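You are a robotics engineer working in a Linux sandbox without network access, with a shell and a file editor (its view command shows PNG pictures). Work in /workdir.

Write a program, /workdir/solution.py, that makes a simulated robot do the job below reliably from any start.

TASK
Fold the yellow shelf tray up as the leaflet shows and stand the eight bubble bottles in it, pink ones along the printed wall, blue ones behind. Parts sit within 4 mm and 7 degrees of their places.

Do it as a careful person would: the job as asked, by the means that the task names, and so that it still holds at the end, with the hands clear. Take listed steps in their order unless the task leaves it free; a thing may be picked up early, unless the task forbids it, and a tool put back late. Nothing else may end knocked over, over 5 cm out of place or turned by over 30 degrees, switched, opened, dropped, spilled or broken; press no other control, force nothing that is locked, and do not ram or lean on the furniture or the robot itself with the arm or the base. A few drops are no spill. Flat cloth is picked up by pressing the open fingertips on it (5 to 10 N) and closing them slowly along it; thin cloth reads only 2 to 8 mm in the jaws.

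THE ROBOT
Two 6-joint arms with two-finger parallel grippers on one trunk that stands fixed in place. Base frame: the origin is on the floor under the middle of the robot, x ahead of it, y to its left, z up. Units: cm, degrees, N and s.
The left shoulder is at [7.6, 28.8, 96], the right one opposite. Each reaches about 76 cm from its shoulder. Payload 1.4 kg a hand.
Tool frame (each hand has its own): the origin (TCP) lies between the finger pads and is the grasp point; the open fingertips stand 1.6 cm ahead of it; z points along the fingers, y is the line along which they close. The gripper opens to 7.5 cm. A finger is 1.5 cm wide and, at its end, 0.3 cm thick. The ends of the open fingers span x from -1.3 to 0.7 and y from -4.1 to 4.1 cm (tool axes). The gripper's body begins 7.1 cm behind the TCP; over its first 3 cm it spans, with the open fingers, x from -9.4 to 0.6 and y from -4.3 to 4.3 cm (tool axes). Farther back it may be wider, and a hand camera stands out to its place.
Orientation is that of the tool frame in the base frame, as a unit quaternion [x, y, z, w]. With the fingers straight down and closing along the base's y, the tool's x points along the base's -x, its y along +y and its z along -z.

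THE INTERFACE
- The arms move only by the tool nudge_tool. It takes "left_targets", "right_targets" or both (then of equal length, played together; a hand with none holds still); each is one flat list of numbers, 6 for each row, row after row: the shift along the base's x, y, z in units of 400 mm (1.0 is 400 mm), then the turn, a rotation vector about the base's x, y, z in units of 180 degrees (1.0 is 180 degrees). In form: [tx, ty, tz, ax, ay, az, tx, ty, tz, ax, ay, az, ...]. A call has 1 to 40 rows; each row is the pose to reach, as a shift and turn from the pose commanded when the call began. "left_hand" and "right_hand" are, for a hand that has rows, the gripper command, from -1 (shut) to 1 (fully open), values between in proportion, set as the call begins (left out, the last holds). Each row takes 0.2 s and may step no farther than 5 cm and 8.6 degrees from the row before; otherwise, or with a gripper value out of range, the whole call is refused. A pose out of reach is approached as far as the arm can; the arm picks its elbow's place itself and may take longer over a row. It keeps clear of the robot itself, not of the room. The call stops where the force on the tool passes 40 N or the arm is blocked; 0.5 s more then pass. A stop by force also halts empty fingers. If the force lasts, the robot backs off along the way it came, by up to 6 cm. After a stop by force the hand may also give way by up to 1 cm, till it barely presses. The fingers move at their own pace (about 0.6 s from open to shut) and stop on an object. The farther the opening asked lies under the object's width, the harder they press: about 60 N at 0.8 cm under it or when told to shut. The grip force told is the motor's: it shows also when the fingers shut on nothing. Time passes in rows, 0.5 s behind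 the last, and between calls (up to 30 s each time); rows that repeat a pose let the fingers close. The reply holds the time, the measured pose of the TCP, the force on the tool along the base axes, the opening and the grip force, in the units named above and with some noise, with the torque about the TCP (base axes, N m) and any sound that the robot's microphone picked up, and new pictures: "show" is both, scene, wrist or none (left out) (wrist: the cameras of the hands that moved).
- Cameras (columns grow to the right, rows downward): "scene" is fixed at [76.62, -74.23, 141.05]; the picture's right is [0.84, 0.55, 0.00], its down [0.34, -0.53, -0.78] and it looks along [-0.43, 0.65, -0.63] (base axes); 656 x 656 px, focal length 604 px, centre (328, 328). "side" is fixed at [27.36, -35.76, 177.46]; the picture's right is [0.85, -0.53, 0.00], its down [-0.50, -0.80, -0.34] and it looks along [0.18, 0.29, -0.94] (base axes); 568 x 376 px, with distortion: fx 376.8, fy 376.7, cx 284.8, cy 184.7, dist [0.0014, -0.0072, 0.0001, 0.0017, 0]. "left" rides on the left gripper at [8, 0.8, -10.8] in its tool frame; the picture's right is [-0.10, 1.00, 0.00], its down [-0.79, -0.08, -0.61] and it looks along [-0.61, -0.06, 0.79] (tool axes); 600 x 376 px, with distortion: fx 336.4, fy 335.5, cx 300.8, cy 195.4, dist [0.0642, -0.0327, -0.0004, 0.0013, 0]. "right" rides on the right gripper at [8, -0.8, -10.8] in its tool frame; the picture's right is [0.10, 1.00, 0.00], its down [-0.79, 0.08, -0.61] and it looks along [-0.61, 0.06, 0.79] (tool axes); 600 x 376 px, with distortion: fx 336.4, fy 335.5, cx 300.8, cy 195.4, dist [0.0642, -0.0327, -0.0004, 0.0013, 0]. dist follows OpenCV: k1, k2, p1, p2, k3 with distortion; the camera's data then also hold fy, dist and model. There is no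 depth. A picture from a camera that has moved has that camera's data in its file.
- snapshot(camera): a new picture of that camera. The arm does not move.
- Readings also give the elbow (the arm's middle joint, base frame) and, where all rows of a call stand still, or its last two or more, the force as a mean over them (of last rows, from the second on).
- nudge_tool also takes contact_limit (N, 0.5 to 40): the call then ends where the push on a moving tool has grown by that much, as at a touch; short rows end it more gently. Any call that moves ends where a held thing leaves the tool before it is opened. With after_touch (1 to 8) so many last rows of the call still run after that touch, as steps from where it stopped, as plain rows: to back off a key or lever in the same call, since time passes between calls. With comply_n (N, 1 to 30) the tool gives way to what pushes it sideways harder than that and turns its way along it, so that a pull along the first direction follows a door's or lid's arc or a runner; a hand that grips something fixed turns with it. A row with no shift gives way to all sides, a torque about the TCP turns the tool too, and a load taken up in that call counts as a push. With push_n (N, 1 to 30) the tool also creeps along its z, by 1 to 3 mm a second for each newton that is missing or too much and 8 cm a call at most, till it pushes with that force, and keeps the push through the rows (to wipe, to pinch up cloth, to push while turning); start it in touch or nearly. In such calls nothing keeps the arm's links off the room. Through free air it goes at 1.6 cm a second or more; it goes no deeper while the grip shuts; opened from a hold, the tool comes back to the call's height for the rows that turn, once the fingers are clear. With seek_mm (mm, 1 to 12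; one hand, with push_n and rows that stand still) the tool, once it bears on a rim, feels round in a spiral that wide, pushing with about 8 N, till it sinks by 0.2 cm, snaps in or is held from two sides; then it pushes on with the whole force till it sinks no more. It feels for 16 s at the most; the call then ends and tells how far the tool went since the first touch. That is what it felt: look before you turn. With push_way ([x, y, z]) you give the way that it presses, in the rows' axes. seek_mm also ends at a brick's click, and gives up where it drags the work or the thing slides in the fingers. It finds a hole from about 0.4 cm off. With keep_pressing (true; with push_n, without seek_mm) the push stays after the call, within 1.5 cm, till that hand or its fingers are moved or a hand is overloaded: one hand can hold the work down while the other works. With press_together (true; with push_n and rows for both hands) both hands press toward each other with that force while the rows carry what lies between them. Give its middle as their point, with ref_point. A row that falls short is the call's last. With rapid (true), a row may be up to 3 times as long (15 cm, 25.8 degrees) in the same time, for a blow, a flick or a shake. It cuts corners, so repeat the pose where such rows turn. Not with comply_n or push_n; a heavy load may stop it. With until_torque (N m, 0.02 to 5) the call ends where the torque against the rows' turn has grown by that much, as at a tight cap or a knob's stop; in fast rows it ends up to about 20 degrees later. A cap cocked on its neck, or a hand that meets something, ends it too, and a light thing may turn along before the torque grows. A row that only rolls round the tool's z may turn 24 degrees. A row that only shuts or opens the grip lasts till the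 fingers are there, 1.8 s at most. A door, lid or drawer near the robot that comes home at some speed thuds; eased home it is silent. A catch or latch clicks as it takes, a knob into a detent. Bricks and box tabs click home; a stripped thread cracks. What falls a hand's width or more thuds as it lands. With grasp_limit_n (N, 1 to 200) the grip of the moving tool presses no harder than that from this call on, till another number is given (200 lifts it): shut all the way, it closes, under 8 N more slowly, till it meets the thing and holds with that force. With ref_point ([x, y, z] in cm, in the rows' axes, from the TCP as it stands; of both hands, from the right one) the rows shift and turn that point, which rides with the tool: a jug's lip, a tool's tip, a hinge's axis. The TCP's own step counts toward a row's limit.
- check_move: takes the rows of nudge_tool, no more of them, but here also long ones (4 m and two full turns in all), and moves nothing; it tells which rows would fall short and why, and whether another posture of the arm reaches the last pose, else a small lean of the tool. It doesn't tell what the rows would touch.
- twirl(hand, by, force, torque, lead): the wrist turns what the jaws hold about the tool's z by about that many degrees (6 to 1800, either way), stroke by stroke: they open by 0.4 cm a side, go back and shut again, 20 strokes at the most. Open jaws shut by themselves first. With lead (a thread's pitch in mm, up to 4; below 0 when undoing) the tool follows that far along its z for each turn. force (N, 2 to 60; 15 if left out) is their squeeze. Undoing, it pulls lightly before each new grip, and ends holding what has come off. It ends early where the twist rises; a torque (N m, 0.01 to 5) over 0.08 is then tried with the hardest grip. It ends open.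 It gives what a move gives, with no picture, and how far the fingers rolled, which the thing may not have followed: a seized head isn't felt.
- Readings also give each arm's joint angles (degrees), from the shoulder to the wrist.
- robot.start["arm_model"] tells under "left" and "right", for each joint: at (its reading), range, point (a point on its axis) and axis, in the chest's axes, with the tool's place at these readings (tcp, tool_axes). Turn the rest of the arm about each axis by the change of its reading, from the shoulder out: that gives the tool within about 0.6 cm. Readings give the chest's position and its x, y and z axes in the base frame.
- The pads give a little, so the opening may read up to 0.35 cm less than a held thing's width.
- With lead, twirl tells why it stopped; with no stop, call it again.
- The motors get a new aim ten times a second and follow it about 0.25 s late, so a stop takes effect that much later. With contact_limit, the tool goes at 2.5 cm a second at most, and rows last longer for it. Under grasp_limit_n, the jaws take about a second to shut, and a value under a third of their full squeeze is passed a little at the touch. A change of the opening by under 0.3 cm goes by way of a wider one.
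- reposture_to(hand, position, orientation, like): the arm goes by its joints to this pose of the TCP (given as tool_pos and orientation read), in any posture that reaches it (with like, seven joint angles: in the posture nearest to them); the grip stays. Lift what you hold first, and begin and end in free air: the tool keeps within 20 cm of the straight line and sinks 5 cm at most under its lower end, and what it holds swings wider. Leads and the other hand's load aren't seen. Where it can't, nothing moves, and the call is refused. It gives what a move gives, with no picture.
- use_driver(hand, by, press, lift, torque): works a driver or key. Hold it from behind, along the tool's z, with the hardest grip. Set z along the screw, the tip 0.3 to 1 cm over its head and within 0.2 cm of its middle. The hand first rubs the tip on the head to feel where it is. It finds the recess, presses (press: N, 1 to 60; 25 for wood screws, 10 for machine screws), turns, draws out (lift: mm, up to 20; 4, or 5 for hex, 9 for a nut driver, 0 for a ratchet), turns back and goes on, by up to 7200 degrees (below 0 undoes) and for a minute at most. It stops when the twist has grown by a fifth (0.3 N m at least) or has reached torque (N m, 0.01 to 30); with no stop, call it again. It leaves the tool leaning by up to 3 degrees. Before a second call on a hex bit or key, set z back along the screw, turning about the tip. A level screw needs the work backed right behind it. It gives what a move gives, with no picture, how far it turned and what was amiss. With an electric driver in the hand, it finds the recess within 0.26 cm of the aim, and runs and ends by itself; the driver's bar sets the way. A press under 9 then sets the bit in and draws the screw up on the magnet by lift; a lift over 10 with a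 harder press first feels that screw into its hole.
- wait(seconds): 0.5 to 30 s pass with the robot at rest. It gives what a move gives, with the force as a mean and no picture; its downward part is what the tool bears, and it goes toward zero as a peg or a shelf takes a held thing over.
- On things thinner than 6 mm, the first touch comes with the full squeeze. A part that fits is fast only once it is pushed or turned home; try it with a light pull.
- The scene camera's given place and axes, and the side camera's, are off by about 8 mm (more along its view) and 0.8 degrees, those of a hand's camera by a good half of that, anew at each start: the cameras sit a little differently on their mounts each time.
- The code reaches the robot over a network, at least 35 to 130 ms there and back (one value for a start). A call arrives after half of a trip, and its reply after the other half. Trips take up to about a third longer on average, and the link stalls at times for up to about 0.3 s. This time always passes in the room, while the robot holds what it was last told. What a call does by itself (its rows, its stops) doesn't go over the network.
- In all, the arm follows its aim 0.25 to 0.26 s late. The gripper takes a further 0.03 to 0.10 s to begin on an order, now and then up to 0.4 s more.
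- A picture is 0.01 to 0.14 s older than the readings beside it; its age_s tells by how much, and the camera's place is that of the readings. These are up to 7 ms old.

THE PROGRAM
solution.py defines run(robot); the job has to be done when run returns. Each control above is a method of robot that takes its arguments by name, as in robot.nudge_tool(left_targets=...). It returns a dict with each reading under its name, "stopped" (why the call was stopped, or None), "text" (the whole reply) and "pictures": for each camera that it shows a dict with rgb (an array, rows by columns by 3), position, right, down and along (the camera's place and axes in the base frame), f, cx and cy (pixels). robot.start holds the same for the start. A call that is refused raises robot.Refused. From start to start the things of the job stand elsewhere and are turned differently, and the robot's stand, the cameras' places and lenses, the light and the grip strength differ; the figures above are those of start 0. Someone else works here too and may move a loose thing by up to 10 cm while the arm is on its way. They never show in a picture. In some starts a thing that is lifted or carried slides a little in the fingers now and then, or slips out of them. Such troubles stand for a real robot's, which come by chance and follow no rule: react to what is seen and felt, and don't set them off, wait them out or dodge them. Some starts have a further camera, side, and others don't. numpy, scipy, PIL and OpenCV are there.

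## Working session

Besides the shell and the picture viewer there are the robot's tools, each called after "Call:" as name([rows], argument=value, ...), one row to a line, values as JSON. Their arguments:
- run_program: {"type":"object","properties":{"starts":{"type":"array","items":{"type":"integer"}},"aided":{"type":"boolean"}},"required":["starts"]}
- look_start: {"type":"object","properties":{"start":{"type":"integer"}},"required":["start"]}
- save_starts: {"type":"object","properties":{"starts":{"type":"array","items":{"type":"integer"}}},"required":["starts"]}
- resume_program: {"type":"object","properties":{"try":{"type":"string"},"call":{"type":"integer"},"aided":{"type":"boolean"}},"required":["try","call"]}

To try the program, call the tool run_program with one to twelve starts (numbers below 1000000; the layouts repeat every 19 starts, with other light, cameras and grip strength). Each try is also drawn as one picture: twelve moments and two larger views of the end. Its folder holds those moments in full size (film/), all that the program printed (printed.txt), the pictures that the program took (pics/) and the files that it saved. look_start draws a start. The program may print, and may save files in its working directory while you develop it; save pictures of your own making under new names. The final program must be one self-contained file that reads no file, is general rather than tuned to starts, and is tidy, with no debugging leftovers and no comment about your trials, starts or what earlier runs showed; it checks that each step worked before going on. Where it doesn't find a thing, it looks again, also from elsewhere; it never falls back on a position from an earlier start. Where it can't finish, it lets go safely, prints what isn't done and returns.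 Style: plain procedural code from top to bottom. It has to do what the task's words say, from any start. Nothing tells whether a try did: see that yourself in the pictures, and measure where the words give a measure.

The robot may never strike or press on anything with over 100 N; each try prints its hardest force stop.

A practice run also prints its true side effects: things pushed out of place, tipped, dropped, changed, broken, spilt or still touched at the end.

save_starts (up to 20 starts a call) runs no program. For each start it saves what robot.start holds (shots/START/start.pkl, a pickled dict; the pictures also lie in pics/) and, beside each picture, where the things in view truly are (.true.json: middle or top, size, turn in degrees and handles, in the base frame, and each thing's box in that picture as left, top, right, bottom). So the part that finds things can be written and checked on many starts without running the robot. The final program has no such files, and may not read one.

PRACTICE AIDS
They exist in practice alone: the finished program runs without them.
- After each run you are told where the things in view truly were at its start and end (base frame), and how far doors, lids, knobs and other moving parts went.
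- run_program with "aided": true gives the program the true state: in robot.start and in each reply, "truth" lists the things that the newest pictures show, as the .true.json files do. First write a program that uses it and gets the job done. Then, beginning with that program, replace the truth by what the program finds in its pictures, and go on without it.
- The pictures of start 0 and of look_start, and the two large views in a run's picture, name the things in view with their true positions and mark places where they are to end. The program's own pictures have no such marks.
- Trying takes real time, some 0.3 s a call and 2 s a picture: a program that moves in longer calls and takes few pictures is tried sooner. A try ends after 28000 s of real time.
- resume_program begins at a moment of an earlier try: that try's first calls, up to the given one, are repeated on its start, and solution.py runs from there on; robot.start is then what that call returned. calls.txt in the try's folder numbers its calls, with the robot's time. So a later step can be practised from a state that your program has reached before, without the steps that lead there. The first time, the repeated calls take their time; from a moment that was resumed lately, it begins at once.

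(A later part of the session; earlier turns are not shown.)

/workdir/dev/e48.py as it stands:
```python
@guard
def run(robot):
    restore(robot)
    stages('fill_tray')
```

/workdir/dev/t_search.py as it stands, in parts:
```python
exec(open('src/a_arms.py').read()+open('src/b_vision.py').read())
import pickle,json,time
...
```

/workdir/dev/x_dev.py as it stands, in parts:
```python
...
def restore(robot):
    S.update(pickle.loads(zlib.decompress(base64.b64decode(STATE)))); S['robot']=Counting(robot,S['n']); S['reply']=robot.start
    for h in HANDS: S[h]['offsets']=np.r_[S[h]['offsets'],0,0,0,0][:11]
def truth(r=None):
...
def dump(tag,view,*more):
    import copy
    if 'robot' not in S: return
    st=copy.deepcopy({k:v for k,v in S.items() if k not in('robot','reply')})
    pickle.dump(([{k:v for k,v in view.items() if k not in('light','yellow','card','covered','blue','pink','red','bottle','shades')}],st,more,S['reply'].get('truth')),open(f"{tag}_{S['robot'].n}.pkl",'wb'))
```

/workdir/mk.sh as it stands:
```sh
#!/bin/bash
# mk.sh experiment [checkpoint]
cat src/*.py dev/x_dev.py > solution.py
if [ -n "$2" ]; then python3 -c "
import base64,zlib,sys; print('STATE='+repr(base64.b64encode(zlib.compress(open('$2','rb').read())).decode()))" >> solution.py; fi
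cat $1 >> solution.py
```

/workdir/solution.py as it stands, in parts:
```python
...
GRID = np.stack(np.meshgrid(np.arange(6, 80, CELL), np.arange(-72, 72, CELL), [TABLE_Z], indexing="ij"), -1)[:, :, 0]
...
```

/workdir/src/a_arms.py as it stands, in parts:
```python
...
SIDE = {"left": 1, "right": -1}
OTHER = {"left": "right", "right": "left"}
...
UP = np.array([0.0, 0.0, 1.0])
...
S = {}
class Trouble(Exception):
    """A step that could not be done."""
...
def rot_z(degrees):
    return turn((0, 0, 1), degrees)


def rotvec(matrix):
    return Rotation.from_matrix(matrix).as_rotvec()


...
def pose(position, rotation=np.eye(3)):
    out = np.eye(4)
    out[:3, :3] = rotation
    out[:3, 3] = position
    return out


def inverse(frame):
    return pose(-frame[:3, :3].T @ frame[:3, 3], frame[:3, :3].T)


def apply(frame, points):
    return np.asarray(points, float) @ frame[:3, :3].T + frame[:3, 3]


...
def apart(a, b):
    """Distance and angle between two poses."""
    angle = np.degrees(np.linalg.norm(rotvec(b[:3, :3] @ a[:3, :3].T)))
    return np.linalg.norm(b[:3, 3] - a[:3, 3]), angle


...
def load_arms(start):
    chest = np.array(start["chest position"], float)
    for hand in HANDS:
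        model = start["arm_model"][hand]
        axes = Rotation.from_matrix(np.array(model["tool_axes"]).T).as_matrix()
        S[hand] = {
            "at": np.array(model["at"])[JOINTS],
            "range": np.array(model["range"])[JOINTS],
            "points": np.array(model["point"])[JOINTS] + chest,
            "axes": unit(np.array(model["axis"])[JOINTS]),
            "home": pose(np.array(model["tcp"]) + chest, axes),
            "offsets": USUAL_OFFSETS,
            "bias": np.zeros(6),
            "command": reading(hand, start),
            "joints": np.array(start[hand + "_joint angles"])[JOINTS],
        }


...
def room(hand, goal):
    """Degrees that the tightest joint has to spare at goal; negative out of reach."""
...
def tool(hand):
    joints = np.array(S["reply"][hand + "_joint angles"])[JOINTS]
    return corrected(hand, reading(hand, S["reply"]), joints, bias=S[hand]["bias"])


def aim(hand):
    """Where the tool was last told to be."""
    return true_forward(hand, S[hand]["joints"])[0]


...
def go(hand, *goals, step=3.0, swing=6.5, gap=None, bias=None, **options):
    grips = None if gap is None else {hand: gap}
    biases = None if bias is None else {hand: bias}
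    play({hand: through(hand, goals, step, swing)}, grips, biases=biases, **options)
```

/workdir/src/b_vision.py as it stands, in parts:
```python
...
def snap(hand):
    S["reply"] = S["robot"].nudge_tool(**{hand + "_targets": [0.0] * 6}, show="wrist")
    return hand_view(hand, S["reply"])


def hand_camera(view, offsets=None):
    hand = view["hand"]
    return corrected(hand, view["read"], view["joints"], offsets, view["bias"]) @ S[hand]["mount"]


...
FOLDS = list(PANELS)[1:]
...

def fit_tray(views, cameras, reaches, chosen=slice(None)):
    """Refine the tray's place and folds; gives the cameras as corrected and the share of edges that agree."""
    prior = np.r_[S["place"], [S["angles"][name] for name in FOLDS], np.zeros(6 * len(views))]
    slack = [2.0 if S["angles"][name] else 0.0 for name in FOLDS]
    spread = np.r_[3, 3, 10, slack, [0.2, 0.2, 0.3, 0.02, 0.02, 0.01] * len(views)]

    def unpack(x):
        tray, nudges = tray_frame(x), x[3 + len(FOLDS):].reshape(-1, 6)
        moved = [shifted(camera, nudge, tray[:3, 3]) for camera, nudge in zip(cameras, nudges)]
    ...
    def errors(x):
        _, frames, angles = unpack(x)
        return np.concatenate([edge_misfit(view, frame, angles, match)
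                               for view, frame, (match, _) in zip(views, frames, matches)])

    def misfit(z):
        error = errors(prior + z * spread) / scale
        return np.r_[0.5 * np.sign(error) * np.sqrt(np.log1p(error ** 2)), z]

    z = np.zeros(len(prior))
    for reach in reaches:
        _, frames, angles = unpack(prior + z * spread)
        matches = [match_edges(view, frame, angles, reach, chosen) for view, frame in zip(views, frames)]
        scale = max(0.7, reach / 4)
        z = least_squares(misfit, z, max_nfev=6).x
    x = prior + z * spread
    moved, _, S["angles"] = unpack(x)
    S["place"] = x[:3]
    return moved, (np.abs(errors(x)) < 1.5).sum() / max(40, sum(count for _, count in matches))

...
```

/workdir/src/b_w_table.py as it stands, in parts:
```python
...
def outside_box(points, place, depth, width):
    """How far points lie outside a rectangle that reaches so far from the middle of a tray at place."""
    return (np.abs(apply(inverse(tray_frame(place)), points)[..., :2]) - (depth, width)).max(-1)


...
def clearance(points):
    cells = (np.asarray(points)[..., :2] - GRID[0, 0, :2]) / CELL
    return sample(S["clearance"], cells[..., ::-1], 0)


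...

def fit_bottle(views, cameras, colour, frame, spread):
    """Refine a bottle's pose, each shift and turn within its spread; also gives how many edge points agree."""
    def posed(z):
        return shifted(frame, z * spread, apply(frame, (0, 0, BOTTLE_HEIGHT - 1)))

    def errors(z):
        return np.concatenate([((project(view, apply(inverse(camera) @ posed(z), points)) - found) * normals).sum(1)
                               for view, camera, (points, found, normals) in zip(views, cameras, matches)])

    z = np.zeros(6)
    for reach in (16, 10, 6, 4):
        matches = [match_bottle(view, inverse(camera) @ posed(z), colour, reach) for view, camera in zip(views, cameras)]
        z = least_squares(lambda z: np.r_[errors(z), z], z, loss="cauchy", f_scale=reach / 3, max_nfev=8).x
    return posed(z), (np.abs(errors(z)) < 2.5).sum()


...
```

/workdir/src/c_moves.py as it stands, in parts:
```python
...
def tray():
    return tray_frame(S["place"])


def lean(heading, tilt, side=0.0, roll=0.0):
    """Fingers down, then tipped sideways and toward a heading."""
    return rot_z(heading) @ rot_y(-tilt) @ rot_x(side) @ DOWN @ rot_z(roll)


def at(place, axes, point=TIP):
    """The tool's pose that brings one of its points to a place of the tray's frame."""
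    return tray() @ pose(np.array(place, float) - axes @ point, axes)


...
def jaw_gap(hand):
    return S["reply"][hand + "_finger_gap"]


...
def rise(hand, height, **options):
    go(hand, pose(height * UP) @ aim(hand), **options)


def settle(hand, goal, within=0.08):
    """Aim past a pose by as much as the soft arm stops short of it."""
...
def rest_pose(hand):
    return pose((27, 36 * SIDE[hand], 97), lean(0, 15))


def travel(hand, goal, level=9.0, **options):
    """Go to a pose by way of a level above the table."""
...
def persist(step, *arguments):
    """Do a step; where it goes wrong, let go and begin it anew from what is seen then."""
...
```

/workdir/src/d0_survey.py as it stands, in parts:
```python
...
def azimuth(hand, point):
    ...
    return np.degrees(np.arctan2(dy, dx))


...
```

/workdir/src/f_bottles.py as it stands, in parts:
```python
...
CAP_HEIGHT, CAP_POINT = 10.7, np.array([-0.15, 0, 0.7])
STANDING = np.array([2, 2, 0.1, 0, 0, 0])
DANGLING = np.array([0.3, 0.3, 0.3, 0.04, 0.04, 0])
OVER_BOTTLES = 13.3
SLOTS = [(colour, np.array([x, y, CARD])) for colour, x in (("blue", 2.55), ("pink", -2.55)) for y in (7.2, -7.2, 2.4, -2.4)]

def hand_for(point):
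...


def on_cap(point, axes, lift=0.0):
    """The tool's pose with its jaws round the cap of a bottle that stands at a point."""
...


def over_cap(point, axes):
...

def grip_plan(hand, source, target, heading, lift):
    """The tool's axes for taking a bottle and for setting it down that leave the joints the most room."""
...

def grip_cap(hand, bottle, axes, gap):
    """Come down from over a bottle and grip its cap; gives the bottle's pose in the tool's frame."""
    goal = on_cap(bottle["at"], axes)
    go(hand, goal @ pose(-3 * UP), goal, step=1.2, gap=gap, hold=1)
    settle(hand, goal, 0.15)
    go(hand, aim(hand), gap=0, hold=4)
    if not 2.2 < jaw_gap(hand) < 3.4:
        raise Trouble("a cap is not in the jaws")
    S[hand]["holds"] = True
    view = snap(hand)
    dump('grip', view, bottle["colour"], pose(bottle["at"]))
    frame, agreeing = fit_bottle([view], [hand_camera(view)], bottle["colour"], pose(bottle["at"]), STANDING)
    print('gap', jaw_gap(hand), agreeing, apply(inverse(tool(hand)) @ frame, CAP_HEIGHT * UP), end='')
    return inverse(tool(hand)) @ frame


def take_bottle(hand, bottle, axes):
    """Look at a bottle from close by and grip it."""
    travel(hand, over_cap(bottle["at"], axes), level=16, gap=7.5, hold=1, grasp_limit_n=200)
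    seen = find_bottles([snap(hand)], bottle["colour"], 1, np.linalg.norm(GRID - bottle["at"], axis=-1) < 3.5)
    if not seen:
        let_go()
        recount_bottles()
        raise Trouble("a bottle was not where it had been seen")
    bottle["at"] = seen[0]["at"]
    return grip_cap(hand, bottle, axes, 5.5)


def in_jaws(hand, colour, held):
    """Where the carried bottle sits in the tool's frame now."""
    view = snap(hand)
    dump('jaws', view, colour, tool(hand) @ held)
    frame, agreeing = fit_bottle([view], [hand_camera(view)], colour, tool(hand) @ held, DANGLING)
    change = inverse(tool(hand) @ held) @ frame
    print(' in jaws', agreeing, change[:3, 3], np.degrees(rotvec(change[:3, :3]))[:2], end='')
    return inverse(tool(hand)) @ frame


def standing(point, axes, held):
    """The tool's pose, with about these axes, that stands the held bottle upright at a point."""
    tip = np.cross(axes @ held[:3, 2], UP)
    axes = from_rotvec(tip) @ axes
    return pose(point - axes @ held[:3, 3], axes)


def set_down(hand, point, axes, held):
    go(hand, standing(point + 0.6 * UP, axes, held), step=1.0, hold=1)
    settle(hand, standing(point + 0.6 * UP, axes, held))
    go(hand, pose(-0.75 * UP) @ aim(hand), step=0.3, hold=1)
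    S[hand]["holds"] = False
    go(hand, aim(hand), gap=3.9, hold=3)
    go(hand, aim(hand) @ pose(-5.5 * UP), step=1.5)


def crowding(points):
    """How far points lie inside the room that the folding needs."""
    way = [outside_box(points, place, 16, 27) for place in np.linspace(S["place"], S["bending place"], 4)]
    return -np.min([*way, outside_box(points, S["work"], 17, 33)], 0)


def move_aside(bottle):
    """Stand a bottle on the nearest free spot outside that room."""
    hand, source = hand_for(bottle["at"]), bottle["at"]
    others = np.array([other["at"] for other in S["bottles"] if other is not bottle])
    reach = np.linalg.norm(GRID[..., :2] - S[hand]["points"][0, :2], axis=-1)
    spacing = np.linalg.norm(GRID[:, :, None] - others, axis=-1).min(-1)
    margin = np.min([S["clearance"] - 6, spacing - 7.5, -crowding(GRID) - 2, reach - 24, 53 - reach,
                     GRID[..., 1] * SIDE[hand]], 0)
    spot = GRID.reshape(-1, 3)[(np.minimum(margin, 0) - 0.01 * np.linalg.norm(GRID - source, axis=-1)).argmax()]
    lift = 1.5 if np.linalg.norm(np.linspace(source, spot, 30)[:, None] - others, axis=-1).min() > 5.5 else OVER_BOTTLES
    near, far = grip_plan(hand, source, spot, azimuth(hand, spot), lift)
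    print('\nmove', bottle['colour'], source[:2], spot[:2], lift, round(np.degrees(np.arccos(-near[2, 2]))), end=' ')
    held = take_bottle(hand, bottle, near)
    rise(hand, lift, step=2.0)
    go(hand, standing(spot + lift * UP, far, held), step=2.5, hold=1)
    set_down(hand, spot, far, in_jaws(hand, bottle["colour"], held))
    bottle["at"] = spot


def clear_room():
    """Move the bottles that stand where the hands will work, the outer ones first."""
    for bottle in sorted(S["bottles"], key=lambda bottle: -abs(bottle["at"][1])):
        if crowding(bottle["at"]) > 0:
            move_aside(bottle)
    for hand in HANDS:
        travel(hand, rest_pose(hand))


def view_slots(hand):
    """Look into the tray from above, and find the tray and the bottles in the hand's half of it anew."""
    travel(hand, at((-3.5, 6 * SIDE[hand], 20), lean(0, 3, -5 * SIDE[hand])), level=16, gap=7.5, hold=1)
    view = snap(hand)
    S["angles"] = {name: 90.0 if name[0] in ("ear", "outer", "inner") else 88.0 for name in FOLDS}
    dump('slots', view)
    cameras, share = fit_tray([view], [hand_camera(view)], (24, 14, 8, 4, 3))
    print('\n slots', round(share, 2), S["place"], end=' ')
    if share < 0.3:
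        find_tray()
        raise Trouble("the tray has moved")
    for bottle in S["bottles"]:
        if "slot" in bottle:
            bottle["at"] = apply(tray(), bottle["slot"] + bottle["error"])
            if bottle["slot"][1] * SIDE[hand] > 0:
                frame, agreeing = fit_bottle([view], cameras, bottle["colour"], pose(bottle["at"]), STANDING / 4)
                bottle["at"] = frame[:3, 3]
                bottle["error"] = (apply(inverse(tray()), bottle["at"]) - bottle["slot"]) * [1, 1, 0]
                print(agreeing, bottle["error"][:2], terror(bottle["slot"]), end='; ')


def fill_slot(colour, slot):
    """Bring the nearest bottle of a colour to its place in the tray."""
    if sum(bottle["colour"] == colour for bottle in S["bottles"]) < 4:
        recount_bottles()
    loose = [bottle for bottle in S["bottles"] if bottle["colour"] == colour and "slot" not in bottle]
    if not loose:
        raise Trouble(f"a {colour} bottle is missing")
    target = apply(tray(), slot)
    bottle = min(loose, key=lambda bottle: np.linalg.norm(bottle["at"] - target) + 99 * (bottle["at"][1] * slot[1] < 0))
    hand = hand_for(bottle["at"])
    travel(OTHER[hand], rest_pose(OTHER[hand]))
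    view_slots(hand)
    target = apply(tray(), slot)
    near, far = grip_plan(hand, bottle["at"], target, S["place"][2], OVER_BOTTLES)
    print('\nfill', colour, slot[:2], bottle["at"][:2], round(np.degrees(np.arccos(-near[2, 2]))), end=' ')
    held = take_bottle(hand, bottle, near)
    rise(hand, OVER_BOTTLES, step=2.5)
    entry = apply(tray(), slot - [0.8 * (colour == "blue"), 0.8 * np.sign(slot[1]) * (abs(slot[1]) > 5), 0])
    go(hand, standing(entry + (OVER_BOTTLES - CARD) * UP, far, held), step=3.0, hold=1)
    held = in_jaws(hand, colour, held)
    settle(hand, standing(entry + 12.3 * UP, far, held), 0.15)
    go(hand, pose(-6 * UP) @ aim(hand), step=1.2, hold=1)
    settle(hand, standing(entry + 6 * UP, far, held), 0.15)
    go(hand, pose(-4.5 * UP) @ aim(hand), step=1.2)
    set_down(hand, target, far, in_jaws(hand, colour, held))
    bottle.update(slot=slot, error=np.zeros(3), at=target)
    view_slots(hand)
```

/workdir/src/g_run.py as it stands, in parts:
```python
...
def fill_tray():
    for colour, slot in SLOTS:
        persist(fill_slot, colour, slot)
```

View /workdir/pics/a.png

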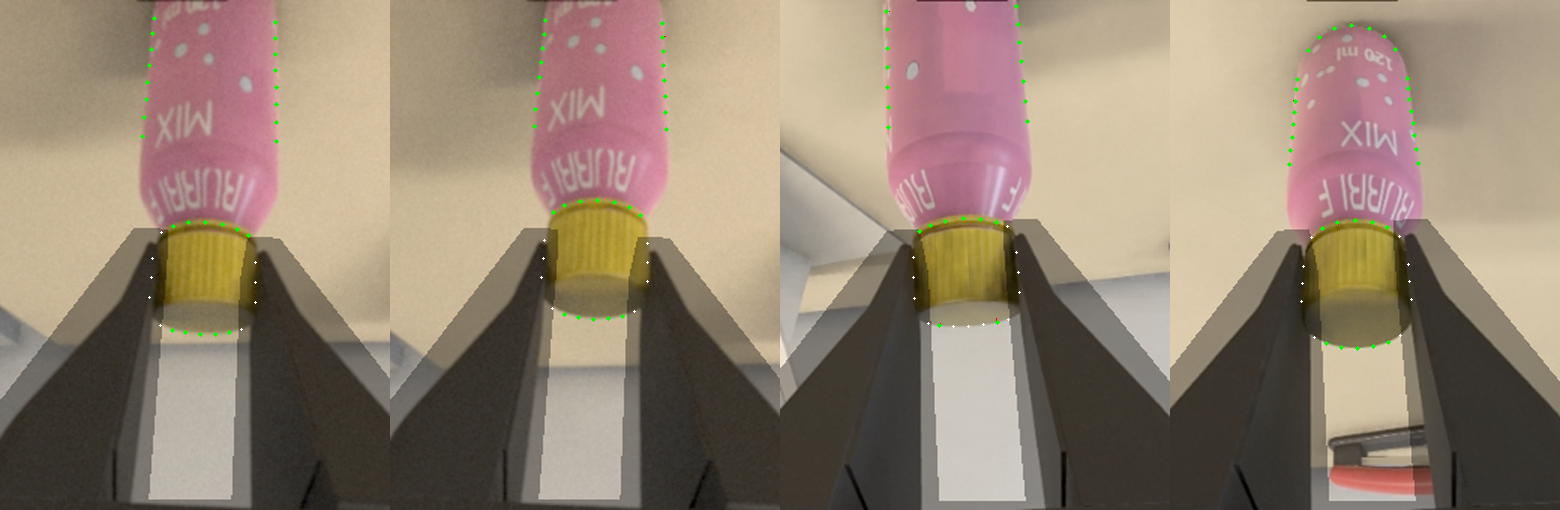

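```bash
cd /workdir && python3 - <<'E'
p='src/b_w_table.py'; s=open(p).read()
s=s.replace("z = least_squares(lambda z: np.r_[errors(z), z], z, loss=\"cauchy\", f_scale=reach / 3, max_nfev=8).x",
 "z = least_squares(lambda z: np.r_[soften(errors(z) / max(1.5, reach / 3)), z], z, max_nfev=8).x")
s=s.replace("def fit_bottle(views, cameras, colour, frame, spread):","def fit_bottle(views, cameras, colour, frame, spread, reaches=(16, 10, 6, 4)):").replace("    for reach in (16, 10, 6, 4):\n        matches = [match_bottle","    for reach in reaches:\n        matches = [match_bottle")
open(p,'w').write(s)
p='src/b_vision.py'; s=open(p).read()
s=s.replace('''        error = errors(prior + z * spread) / scale
        return np.r_[0.5 * np.sign(error) * np.sqrt(np.log1p(error ** 2)), z]
''','''        return np.r_[0.5 * soften(errors(prior + z * spread) / scale), z]
''')
s=s.replace('''def fit_tray(''','''def soften(errors):
    """Errors reshaped so that, once squared, the large ones count for little."""
    return np.sign(errors) * np.sqrt(np.log1p(errors ** 2))


def fit_tray(''')
open(p,'w').write(s)

p='src/f_bottles.py'; s=open(p).read()
s=s.replace('''STANDING = np.array([2, 2, 0.1, 0, 0, 0])
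DANGLING = np.array([0.3, 0.3, 0.3, 0.04, 0.04, 0])
''','''STANDING = np.array([0.4, 0.4, 0.1, 0, 0, 0])
DANGLING = np.array([0.1, 0.1, 0.1, 0.012, 0.012, 0])
''')
old=s[s.index("def in_jaws"):s.index("def standing")]
s=s.replace(old,'''def in_jaws(hand, colour, held):
    """Where the carried bottle sits in the tool's frame now, in case it has slid."""
    view = snap(hand)
    dump('jaws', view, colour, tool(hand) @ held)
    frame, agreeing = fit_bottle([view], [hand_camera(view)], colour, tool(hand) @ held, DANGLING, (8, 6, 4))
    slid, count = fit_bottle([view], [hand_camera(view)], colour, tool(hand) @ held, 6 * DANGLING, (35, 25, 16, 10, 6, 4))
    frame = slid if count > agreeing + 7 else frame
    change = inverse(tool(hand) @ held) @ frame
    print(' in jaws', agreeing, count, change[:3, 3], np.degrees(rotvec(change[:3, :3]))[:2], end='')
    return inverse(tool(hand)) @ frame


''')
old=s[s.index("def set_down"):s.index("def crowding")]
s=s.replace(old,'''def set_down(hand, point, axes, held):
    go(hand, standing(point + 0.5 * UP, axes, held), step=1.0, hold=1)
    settle(hand, standing(point + 0.3 * UP, axes, held), 0.06)
    go(hand, pose(-0.4 * UP) @ aim(hand), step=0.2, hold=1)
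    print(' down', apply(tool(hand), held[:3, 3]) - point, end='')
    S[hand]["holds"] = False
    go(hand, aim(hand), gap=4.2, hold=3)
    go(hand, aim(hand) @ pose(-5.5 * UP), step=1.5)


''')
s=s.replace('''S["angles"] = {name: 90.0 if name[0] in ("ear", "outer", "inner") else 88.0 for name in FOLDS}''','''S["angles"] = {name: 87.7 if name[0] in ("wall", "top") else 89.7 for name in FOLDS}''')
s=s.replace("pose(bottle[\"at\"]), STANDING / 4)","pose(bottle[\"at\"]), STANDING)")
old=s[s.index("    set_down(hand, target, far, in_jaws(hand, colour, held))"):]
s=s.replace(old,'''    set_down(hand, target, far, held)
    bottle.update(slot=slot, error=np.zeros(3), at=target)


def nudge_bottle(hand, bottle):
    """Grip a bottle that stands beside its place in the tray, and set it down again."""
    axes = lean(S["place"][2], 12)
    travel(hand, over_cap(bottle["at"], axes), level=15, gap=4.5, hold=1)
    grip_cap(hand, bottle["at"], axes, 4.5)
    held = inverse(tool(hand)) @ pose(bottle["at"])
    held[1, 3] -= apply(held, CAP_HEIGHT * UP)[1]
    print('\\n nudge', bottle['slot'][:2], end='')
    rise(hand, 0.5)
    set_down(hand, apply(tray(), bottle["slot"]), axes, held)
    bottle["error"] = np.zeros(3)


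def align_bottles(hand, within):
    """Measure the bottles in the hand's half of the tray, and put right those that are farthest off."""
    for tries_left in (3, 2, 1, 0):
        view_slots(hand)
        placed = [bottle for bottle in S["bottles"] if "slot" in bottle and bottle["slot"][1] * SIDE[hand] > 0]
        worst = max(placed, key=lambda bottle: np.linalg.norm(bottle["error"]))
        if np.linalg.norm(worst["error"]) < within or not tries_left:
            return
        nudge_bottle(hand, worst)
''')
old=s[s.index("def grip_cap"):s.index("def take_bottle")]
s=s.replace(old,'''def grip_cap(hand, point, axes, gap):
    """Come down from over a bottle and grip its cap."""
    goal = on_cap(point, axes)
    go(hand, goal @ pose(-3 * UP), step=1.2, gap=gap, hold=1)
    settle(hand, goal @ pose(-3 * UP), 0.2)
    go(hand, aim(hand) @ pose(3 * UP), step=1.0, hold=1)
    settle(hand, goal, 0.12)
    go(hand, aim(hand), gap=0, hold=4)
    if not 2.2 < jaw_gap(hand) < 3.4:
        raise Trouble("a cap is not in the jaws")
    S[hand]["holds"] = True


''')
s=s.replace('''    """Look at a bottle from close by and grip it."""''','''    """Look at a bottle from close by and grip it; gives its pose in the tool's frame."""''')
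s=s.replace('''    return grip_cap(hand, bottle, axes, 5.5)
''','''    grip_cap(hand, bottle["at"], axes, 5.5)
    view = snap(hand)
    dump('grip', view, bottle["colour"], pose(bottle["at"]))
    frame, agreeing = fit_bottle([view], [hand_camera(view)], bottle["colour"], pose(bottle["at"]), STANDING)
    print('gap', jaw_gap(hand), agreeing, apply(inverse(tool(hand)) @ frame, CAP_HEIGHT * UP), end='')
    return inverse(tool(hand)) @ frame
''')
open(p,'w').write(s)
p='src/g_run.py'; s=open(p).read()
s=s.replace('''        persist(fill_slot, colour, slot)
''','''        persist(fill_slot, colour, slot)
        persist(align_bottles, hand_for(slot), 0.22)
''')
open(p,'w').write(s)
p='src/f_bottles.py'; s=open(p).read()
s=s.replace('''    travel(OTHER[hand], rest_pose(OTHER[hand]))
    view_slots(hand)
''','''    view_slots(hand)
''')
s=s.replace('''    travel(hand, at((-3.5, 6 * SIDE[hand], 20)''','''    if apart(aim(OTHER[hand]), rest_pose(OTHER[hand]))[0] > 1:
        travel(OTHER[hand], rest_pose(OTHER[hand]))
    travel(hand, at((-3.5, 6 * SIDE[hand], 20)''')
open(p,'w').write(s)
E
./mk.sh dev/e48.py runs/102_start19/ck_fold_ends.pkl
```

```text
(no output)
```

Call:
resume_program(try="102_start19", call=561, aided=true)

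```text
start 19: the program ran to its end; ended at 1615 s after 443 calls; force stops 0; side effects: none; picture: runs/104_start19/film.png
truly, at the start (base frame, cm): yellow shelf tray middle [44.0, -1.8, 74.1], turned -108.0 degrees; small bubble bottle middle [41.3, 25.5, 79.9], turned 4.0 degrees; small bubble bottle middle [42.9, -30.2, 79.9], turned 167.0 degrees; small bubble bottle middle [44.5, 34.3, 79.9], turned 35.0 degrees; small bubble bottle middle [36.6, -38.7, 79.9], turned 72.0 degrees; small bubble bottle middle [56.8, -29.0, 79.9], turned 7.0 degrees; small bubble bottle middle [49.6, 22.2, 79.9], turned -28.0 degrees; small bubble bottle middle [58.8, -42.8, 79.9], turned 13.0 degrees; small bubble bottle middle [63.6, 21.7, 79.9], turned 69.0 degrees; yellow shelf tray left front ear middle [40.6, 12.5, 74.1], turned to -0.0 degrees (shut 90.0, open 0.0); yellow shelf tray front wall middle [36.5, 0.7, 74.1], turned to -0.0 degrees (shut 90.0, open 0.0); yellow shelf tray left outer wall middle [48.1, 10.5, 74.1], turned to 0.0 degrees (shut 90.0, open 0.0); yellow shelf tray left wall top middle [49.0, 13.2, 74.1], turned to -0.0 degrees (shut 90.0, open 0.0); yellow shelf tray left inner wall middle [49.8, 15.8, 74.1], turned to -0.0 degrees (shut 90.0, open 0.0); yellow shelf tray right front ear middle [32.7, -11.3, 74.1], turned to 0.0 degrees (shut 90.0, open 0.0); yellow shelf tray left back ear middle [55.3, 7.6, 74.1], turned to 0.0 degrees (shut 90.0, open 0.0)
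truly, at the end (base frame, cm): yellow shelf tray middle [42.3, 1.2, 74.1], turned -92.0 degrees; small bubble bottle middle [44.9, 3.8, 80.2], turned 9.0 degrees; small bubble bottle middle [44.7, -6.2, 80.2], turned 165.0 degrees; small bubble bottle middle [45.4, 8.3, 80.2], turned 26.0 degrees; small bubble bottle middle [44.9, -1.5, 80.2], turned 81.0 degrees; small bubble bottle middle [39.5, -6.0, 80.2], turned 4.0 degrees; small bubble bottle middle [33.9, 32.7, 76.1], turned 100.0 degrees; small bubble bottle middle [47.9, -29.5, 76.1], turned 52.0 degrees; small bubble bottle middle [40.0, 8.6, 80.2], turned 74.0 degrees; yellow shelf tray left wall top middle [42.7, 11.4, 79.1], turned to 88.8 degrees (shut 90.0, open 0.0); yellow shelf tray left front ear middle [39.5, 11.5, 76.5], turned to 89.4 degrees (shut 90.0, open 0.0); yellow shelf tray left outer wall middle [42.7, 11.7, 76.6], turned to 89.4 degrees (shut 90.0, open 0.0); yellow shelf tray right wall top middle [41.9, -9.0, 79.1], turned to 88.0 degrees (shut 90.0, open 0.0); yellow shelf tray right front ear middle [38.8, -8.9, 76.5], turned to 89.4 degrees (shut 90.0, open 0.0); yellow shelf tray left inner wall middle [42.6, 11.0, 76.7], turned to 90.4 degrees (shut 90.0, open 0.0); yellow shelf tray right outer wall middle [41.9, -9.4, 76.6], turned to 89.4 degrees (shut 90.0, open 0.0)
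truly, parts that move: yellow shelf tray left front ear turns from 90 (shut) to 0 (open) degrees: -0 at the start, -0 to 89.4 on the way, 89.4 at the end; yellow shelf tray front wall turns from 90 (shut) to 0 (open) degrees: -0 at the start, -0 to 88.6 on the way, 88.5 at the end; yellow shelf tray left outer wall turns from 90 (shut) to 0 (open) degrees: 0 at the start, 0 to 89.4 on the way, 89.4 at the end; yellow shelf tray left wall top turns from 90 (shut) to 0 (open) degrees: -0 at the start, -0 to 88.9 on the way, 88.8 at the end; yellow shelf tray left inner wall turns from 90 (shut) to 0 (open) degrees: -0 at the start, -0 to 90.4 on the way, 90.4 at the end; yellow shelf tray right front ear turns from 90 (shut) to 0 (open) degrees: 0 at the start, 0 to 89.4 on the way, 89.4 at the end; yellow shelf tray left back ear turns from 90 (shut) to 0 (open) degrees: 0 at the start, 0 to 89.4 on the way, 89.4 at the end; yellow shelf tray right wall top turns from 90 (shut) to 0 (open) degrees: 88 at the start, 88 to 88 on the way, 88 at the end
 [-0.13  0.09  0.06]
 slots 0.57 [41.58  1.17 -2.4 ] 30 [-0.24 -0.09] [-0.13 -0.01]; 26 [ 0.14 -0.02] [0.3 0. ]; 32 [ 0.19 -0.16] [ 0.2  -0.08]; 
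 nudge [2.55 2.4 ] down [-0.24  0.3  -0.08]
 slots 0.58 [41.62  1.04 -2.55] 29 [-0.09  0.16] [-0.04  0.29]; 26 [0.12 0.  ] [0.3 0. ]; 34 [ 0.17 -0.14] [ 0.2  -0.08]; 
 nudge [-2.55  7.2 ] down [0.03 0.06 0.07]
 slots 0.64 [41.63  1.04 -2.51] 30 [-0.07  0.26] [-0.04  0.29]; 27 [0.19 0.05] [0.3 0. ]; 34 [0.03 0.17] [-0.01  0.12]; 
 nudge [2.55 2.4 ] down [-0.23  0.1   0.02]
 slots 0.59 [41.51  0.96 -2.81] 27 [-0.11  0.26] [-0.04  0.29]; 26 [0.16 0.02] [0.3 0. ]; 33 [-0.01  0.13] [-0.01  0.12]; 
 slots 0.51 [41.49  1.37 -1.83] 33 [ 0.09 -0.11] [ 0.11 -0.11]; 30 [ 0.12 -0.2 ] [ 0.14 -0.21]; 
fill pink [-2.55 -7.2 ] [ 56. -35.] 20 gap 2.86 33 [-0.04 -0.03  0.56] in jaws 35 35 [-0.   -0.01 -0.02] [-0.07 -0.05] down [-0.12 -0.02  0.18]
 slots 0.51 [41.79  1.35 -2.05] 26 [-0.02 -0.08] [ 0.11 -0.11]; 29 [-0.01 -0.1 ] [ 0.14 -0.21]; 30 [0.02 0.4 ] [0.09 0.31]; 
 nudge [-2.55 -7.2 ] down [-0.07  0.05  0.3 ]
 slots 0.5 [41.72  1.33 -2.1 ] 25 [-0.   -0.04] [ 0.11 -0.11]; 31 [ 0.01 -0.12] [ 0.14 -0.21]; 33 [0.04 0.  ] [ 0.   -0.09]; 
 slots 0.55 [41.48  1.18 -2.29] 29 [-0.09  0.21] [-0.04  0.29]; 26 [0.19 0.01] [0.3 0. ]; 34 [0.09 0.1 ] [-0.01  0.12]; 
fill pink [-2.55  2.4 ] [52. 35.] 15 gap 2.86 32 [-0.27  0.07  0.63]
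  SOUND call 872 ['heard: thud']

RETRY fill_slot ('pink', array([-2.55,  2.4 ,  0.3 ])) stopped in row 13 (left hand): the held thing left the tool; the commanded pose is now the measured one

 slots 0.54 [41.51  1.14 -2.32] 27 [-0.12  0.2 ] [-0.04  0.29]; 26 [ 0.18 -0.03] [0.3 0. ]; 34 [0.1  0.07] [-0.01  0.12]; 
fill pink [-2.55  2.4 ] [51.51 35.04] 15 
RETRY fill_slot ('pink', array([-2.55,  2.4 ,  0.3 ])) a bottle was not where it had been seen

 slots 0.52 [41.72  1.37 -2.15] 25 [-0.07 -0.04] [ 0.11 -0.11]; 31 [-0.03 -0.1 ] [ 0.14 -0.21]; 35 [-0.01  0.  ] [ 0.   -0.09]; 
fill pink [-2.55  2.4 ] [ 58.29 -42.98] 30 gap 2.86 26 [-0.22 -0.02  0.64]
  SOUND call 939 ['heard: thud']

RETRY fill_slot ('pink', array([-2.55,  2.4 ,  0.3 ])) stopped in row 9 (right hand): the held thing left the tool; the commanded pose is now the measured one

RETRY fill_slot ('pink', array([-2.55,  2.4 ,  0.3 ])) a pink bottle is missing

RETRY fill_slot ('pink', array([-2.55,  2.4 ,  0.3 ])) a pink bottle is missing

RETRY fill_slot ('pink', array([-2.55,  2.4 ,  0.3 ])) a pink bottle is missing
TROUBLE a pink bottle is missing
```

```bash
cd /workdir && head -32 runs/104_start19/printed.txt | cut -c1-220; sed -n 868,874p runs/104_start19/calls.txt; sed -n 936,941p runs/104_start19/calls.txt
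```

```text
 slots 0.72 [41.61  1.28 -2.31] 
fill blue [2.55 7.2 ] [44.05 34.48] 15 gap 2.86 11 [-0.03  0.05  0.59] in jaws 26 27 [-0.04  0.01  0.01] [0.08 0.12] down [ 0.02 -0.04  0.05]
 slots 0.67 [41.49  1.11 -2.44] 30 [ 0.17 -0.03] [0.3 0. ]; 
 slots 0.69 [41.63  1.22 -2.08] 
fill blue [ 2.55 -7.2 ] [ 42.5 -35. ] 15 gap 2.86 28 [-0.04 -0.08  0.65] in jaws 21 25 [ 0.01 -0.02 -0.01] [-0.15  0.  ] down [ 0.01  0.03 -0.06]
 slots 0.62 [41.64  1.4  -1.91] 29 [-0.05  0.28] [0.09 0.29]; 
 nudge [ 2.55 -7.2 ] down [-0.13 -0.14  0.14]
 slots 0.66 [41.68  1.5  -1.97] 29 [-0.07 -0.14] [-0.09 -0.12]; 
 slots 0.68 [41.59  1.19 -2.34] 30 [ 0.18 -0.03] [0.3 0. ]; 
fill blue [2.55 2.4 ] [36.5 35. ] 20 gap 2.86 20 [-0.15  0.1   0.67] in jaws 27 25 [-0.08 -0.06 -0.01] [-0.15  0.23] down [-0.21  0.1  -0.02]
 slots 0.64 [41.5   1.09 -2.51] 33 [-0.19 -0.05] [-0.13 -0.01]; 35 [ 0.16 -0.07] [0.3 0. ]; 
 slots 0.61 [41.6   1.22 -2.2 ] 29 [-0.11 -0.04] [-0.09 -0.12]; 
fill blue [ 2.55 -2.4 ] [ 35.99 -38.81] 20 gap 2.86 32 [-0.07 -0.05  0.61] in jaws 26 27 [-0.19  0.06 -0.23] [0.07 0.27] down [-0.08  0.05 -0.02]
 slots 0.59 [41.79  1.39 -2.03] 33 [-0.2  -0.04] [-0.09 -0.12]; 30 [-0.3   0.26] [-0.07  0.19]; 
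 nudge [ 2.55 -2.4 ] down [-0.18 -0.13  0.06]
 slots 0.58 [41.73  1.37 -1.97] 33 [-0.21 -0.07] [-0.09 -0.12]; 32 [-0.09 -0.11] [ 0.14 -0.21]; 
 nudge [ 2.55 -7.2 ] down [-0.09 -0.04  0.01]
 slots 0.59 [41.71  1.55 -1.89] 33 [-0.02 -0.06] [ 0.11 -0.11]; 32 [-0.05 -0.15] [ 0.14 -0.21]; 
 slots 0.6 [41.48  1.17 -2.43] 33 [-0.19 -0.06] [-0.13 -0.01]; 35 [ 0.21 -0.06] [0.3 0. ]; 
fill pink [-2.55  7.2 ] [63.08 21.64] 35 gap 2.86 20 [0.03 0.06 0.76] in jaws 24 25 [-0.1   0.   -0.06] [0.11 0.36] down [-0.13  0.09  0.06]
 slots 0.57 [41.58  1.17 -2.4 ] 30 [-0.24 -0.09] [-0.13 -0.01]; 26 [ 0.14 -0.02] [0.3 0. ]; 32 [ 0.19 -0.16] [ 0.2  -0.08]; 
 nudge [2.55 2.4 ] down [-0.24  0.3  -0.08]
 slots 0.58 [41.62  1.04 -2.55] 29 [-0.09  0.16] [-0.04  0.29]; 26 [0.12 0.  ] [0.3 0. ]; 34 [ 0.17 -0.14] [ 0.2  -0.08]; 
 nudge [-2.55  7.2 ] down [0.03 0.06 0.07]
 slots 0.64 [41.63  1.04 -2.51] 30 [-0.07  0.26] [-0.04  0.29]; 27 [0.19 0.05] [0.3 0. ]; 34 [0.03 0.17] [-0.01  0.12]; 
 nudge [2.55 2.4 ] down [-0.23  0.1   0.02]
 slots 0.59 [41.51  0.96 -2.81] 27 [-0.11  0.26] [-0.04  0.29]; 26 [0.16 0.02] [0.3 0. ]; 33 [-0.01  0.13] [-0.01  0.12]; 
 slots 0.51 [41.49  1.37 -1.83] 33 [ 0.09 -0.11] [ 0.11 -0.11]; 30 [ 0.12 -0.2 ] [ 0.14 -0.21]; 
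fill pink [-2.55 -7.2 ] [ 56. -35.] 20 gap 2.86 33 [-0.04 -0.03  0.56] in jaws 35 35 [-0.   -0.01 -0.02] [-0.07 -0.05] down [-0.12 -0.02  0.18]
 slots 0.51 [41.79  1.35 -2.05] 26 [-0.02 -0.08] [ 0.11 -0.11]; 29 [-0.01 -0.1 ] [ 0.14 -0.21]; 30 [0.02 0.4 ] [0.09 0.31]; 
 nudge [-2.55 -7.2 ] down [-0.07  0.05  0.3 ]
868 1407.5 s nudge_tool
869 1409.2 s nudge_tool
870 1410.0 s nudge_tool
871 1411.8 s nudge_tool
872 1414.9 s nudge_tool
873 1416.5 s nudge_tool
874 1417.3 s nudge_tool
936 1511.6 s nudge_tool
937 1512.3 s nudge_tool
938 1514.2 s nudge_tool
939 1516.5 s nudge_tool
940 1518.1 s nudge_tool
941 1518.9 s nudge_tool
```

View /workdir/runs/104_start19/film.png

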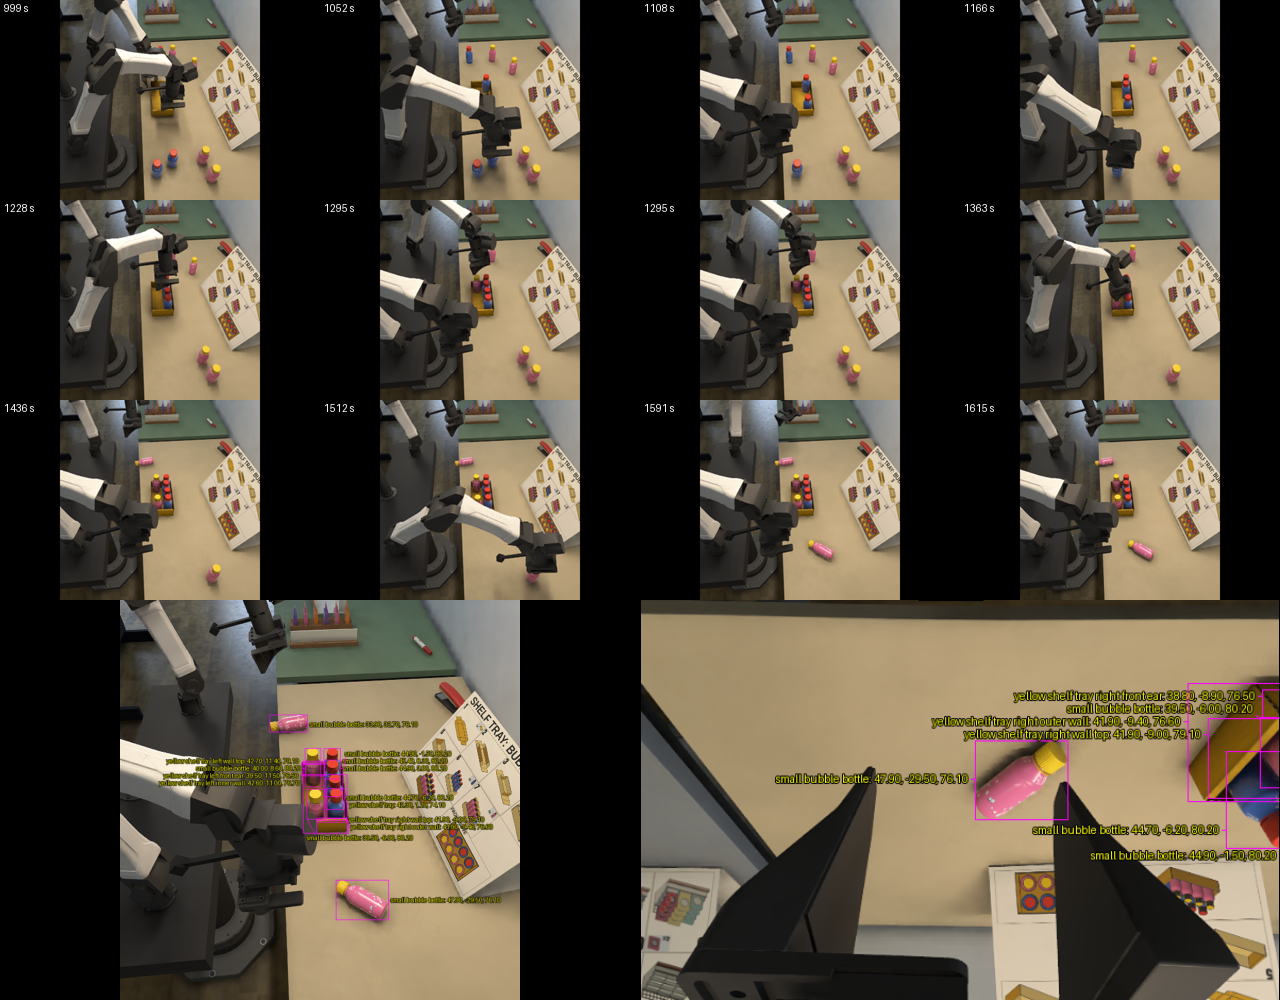

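```bash
cd /workdir && python3 - <<'E'
p='src/f_bottles.py'; s=open(p).read()
s=s.replace('''OVER_BOTTLES = 13.3
''','''OVER_TABLE, OVER_WALLS, OVER_BOTTLES = 1.2, 6.3, 13.3
''')
s=s.replace("for y in (7.2, -7.2, 2.4, -2.4)]","for y in (2.4, -2.4, 7.2, -7.2)]")
old=s[s.index("def set_down"):s.index("def crowding")]
s=s.replace(old,'''def lower(hand, point, axes, held, heights):
    """Let a bottle down in steps, making up at each for what the soft arm missed; false if it meets something."""
    offset = np.zeros(3)
    for height in heights:
        goal = standing(point + height * UP, axes, held)
        go(hand, pose(offset) @ goal, step=1.0, hold=1)
        miss = goal[:3, 3] - tool(hand)[:3, 3]
        offset = offset + np.clip(miss, -0.4, 0.4) * [0.8, 0.8, 0.5]
        if miss[2] < -0.6:
            return False
    return True


def set_down(hand, point, axes, held):
    lower(hand, point, axes, held, (1.1, 0.9, 0.7, 0.5, 0.3, 0.15, 0.0))
    print(' down', apply(tool(hand), held[:3, 3]) - point, end='')
    S[hand]["holds"] = False
    go(hand, aim(hand), gap=4.2, hold=3)
    go(hand, aim(hand) @ pose(-5.5 * UP), step=1.5)


def spacing(points, bottle):
    """The distance from points to the nearest other bottle."""
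    others = [other["at"][:2] for other in S["bottles"] if other is not bottle] + [(0, 0)]
    return np.linalg.norm(points[..., None, :2] - others, axis=-1).min(-1)


def reach(hand, points):
    return np.linalg.norm(points[..., :2] - S[hand]["points"][0, :2], axis=-1)


def route(hand, bottle, goal):
    """A corner and a height for carrying a bottle: just over the table, wherever there is a free way."""
    def margins(points):
        walls = outside_box(points, S["place"], 5.8, 10.7) - 3 if S["angles"]["wall", 1] > 45 else 1 + 0 * points[..., 0]
        return np.array([spacing(points, bottle) - 5.5, walls, clearance(points) - 4, 54 - reach(hand, points),
                         reach(hand, points) - 26])

    start, corners = bottle["at"], GRID[::4, ::4].reshape(-1, 3)
    shares = np.linspace(0, 1, 30)[:, None, None]
    needed = np.minimum(margins(np.array([start, goal])).min(1), 0) - 0.1
    free = np.all([margins(end + shares * (corners - end)).min(1) > needed[:, None] for end in (start, goal)], (0, 1))
    lengths = np.linalg.norm(corners - start, axis=1) + np.linalg.norm(corners - goal, axis=1)
    if not free.any():
        return (start + goal) / 2, OVER_BOTTLES
    return corners[free][lengths[free].argmin()], OVER_TABLE


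def bring(hand, bottle, goal, heading):
    """Take a bottle and carry it to just over a point; gives the tool's axes there and the bottle's pose in the tool."""
    corner, lift = route(hand, bottle, goal)
    near, far = grip_plan(hand, bottle["at"], goal, heading, max(lift, OVER_WALLS))
    print('\\nbring', bottle['colour'], bottle["at"][:2], corner[:2], goal[:2], lift, round(np.degrees(np.arccos(-near[2, 2]))), end=' ')
    held = take_bottle(hand, bottle, near)
    share = np.linalg.norm(corner - bottle["at"]) / (np.linalg.norm(corner - bottle["at"]) + np.linalg.norm(corner - goal))
    swing = rot_z(share * np.degrees(rotvec(far @ near.T)[2]))
    rise(hand, lift, step=1.5)
    go(hand, standing(corner + lift * UP, swing @ near, held), standing(goal + lift * UP, far, held),
       standing(goal + OVER_TABLE * UP, far, held), step=2.0, swing=5, hold=1)
    bottle["at"] = goal
    return far, in_jaws(hand, bottle["colour"], held)


''')
old=s[s.index("def move_aside"):s.index("def clear_room")]
s=s.replace(old,'''def move_aside(bottle):
    """Stand a bottle on the nearest free spot outside that room."""
    hand = hand_for(bottle["at"])
    margin = np.min([S["clearance"] - 6, spacing(GRID, bottle) - 7.5, -crowding(GRID) - 2, reach(hand, GRID) - 24,
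                     53 - reach(hand, GRID), GRID[..., 1] * SIDE[hand]], 0)
    spot = GRID.reshape(-1, 3)[(np.minimum(margin, 0) - 0.01 * np.linalg.norm(GRID - bottle["at"], axis=-1)).argmax()]
    set_down(hand, spot, *bring(hand, bottle, spot, azimuth(hand, spot)))


''')
old=s[s.index("    view_slots(hand)\n    target = apply(tray(), slot)"):s.index("def nudge_bottle")]
s=s.replace(old,'''    view_slots(hand)
    sy, target = np.sign(slot[1]), apply(tray(), slot - S[hand]["drift"])
    gate = apply(tray(), (slot[0] - 0.5, 14.3 * sy, 0))
    axes, held = bring(hand, bottle, gate, S["place"][2])
    inside = target + tray()[:3, 1] * sy * (0.5 if abs(slot[1]) < 5 else -0.1)
    lift = OVER_WALLS if spacing(np.linspace(gate, inside, 12), bottle).min() > 4.4 else OVER_BOTTLES
    go(hand, *[standing(point + lift * UP, axes, held) for point in (gate, inside - 0.3 * tray()[:3, 0])], step=2.0)
    if not lower(hand, inside, axes, held, (lift - 0.4, 5.6, 3.5, 1.5)):
        go(hand, *[standing(point + lift * UP, axes, held) for point in (inside, gate)], step=1.5)
        set_down(hand, gate, axes, held)
        raise Trouble("a bottle did not go into the tray")
    set_down(hand, target, axes, held)
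    bottle.update(slot=slot, error=np.zeros(3), at=target)
    view_slots(hand)
    S[hand]["drift"] = np.clip(S[hand]["drift"] + 0.6 * bottle["error"], -0.4, 0.4)


''')
old=s[s.index("    print('\\n nudge'"):]
s=s.replace(old,'''    print('\\n nudge', bottle['slot'][:2], end='')
    rise(hand, 1.0)
    set_down(hand, apply(tray(), bottle["slot"]), axes, held)
    bottle["error"] = np.zeros(3)


def align_bottles(hand, within):
    """Put right the bottles in the hand's half of the tray that stand farthest off their places."""
    for _ in range(3):
        placed = [bottle for bottle in S["bottles"] if "slot" in bottle and bottle["slot"][1] * SIDE[hand] > 0]
        worst = max(placed, key=lambda bottle: np.linalg.norm(bottle["error"]))
        if np.linalg.norm(worst["error"]) < within:
            return
        nudge_bottle(hand, worst)
        view_slots(hand)
''')
open(p,'w').write(s)
p='src/a_arms.py'; s=open(p).read()
s=s.replace('''            "bias": np.zeros(6),
''','''            "bias": np.zeros(6),
            "drift": np.zeros(3),
'''); open(p,'w').write(s)
p='dev/x_dev.py'; s=open(p).read()
s=s.replace("S[h]['offsets']=np.r_[S[h]['offsets'],0,0,0,0][:11]","S[h]['offsets']=np.r_[S[h]['offsets'],0,0,0,0][:11]; S[h].setdefault('drift',np.zeros(3))"); open(p,'w').write(s)
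p='src/g_run.py'; s=open(p).read()
s=s.replace("0.22","0.2"); open(p,'w').write(s)
E
./mk.sh dev/e48.py runs/102_start19/ck_fold_ends.pkl
```

```text
(no output)
```

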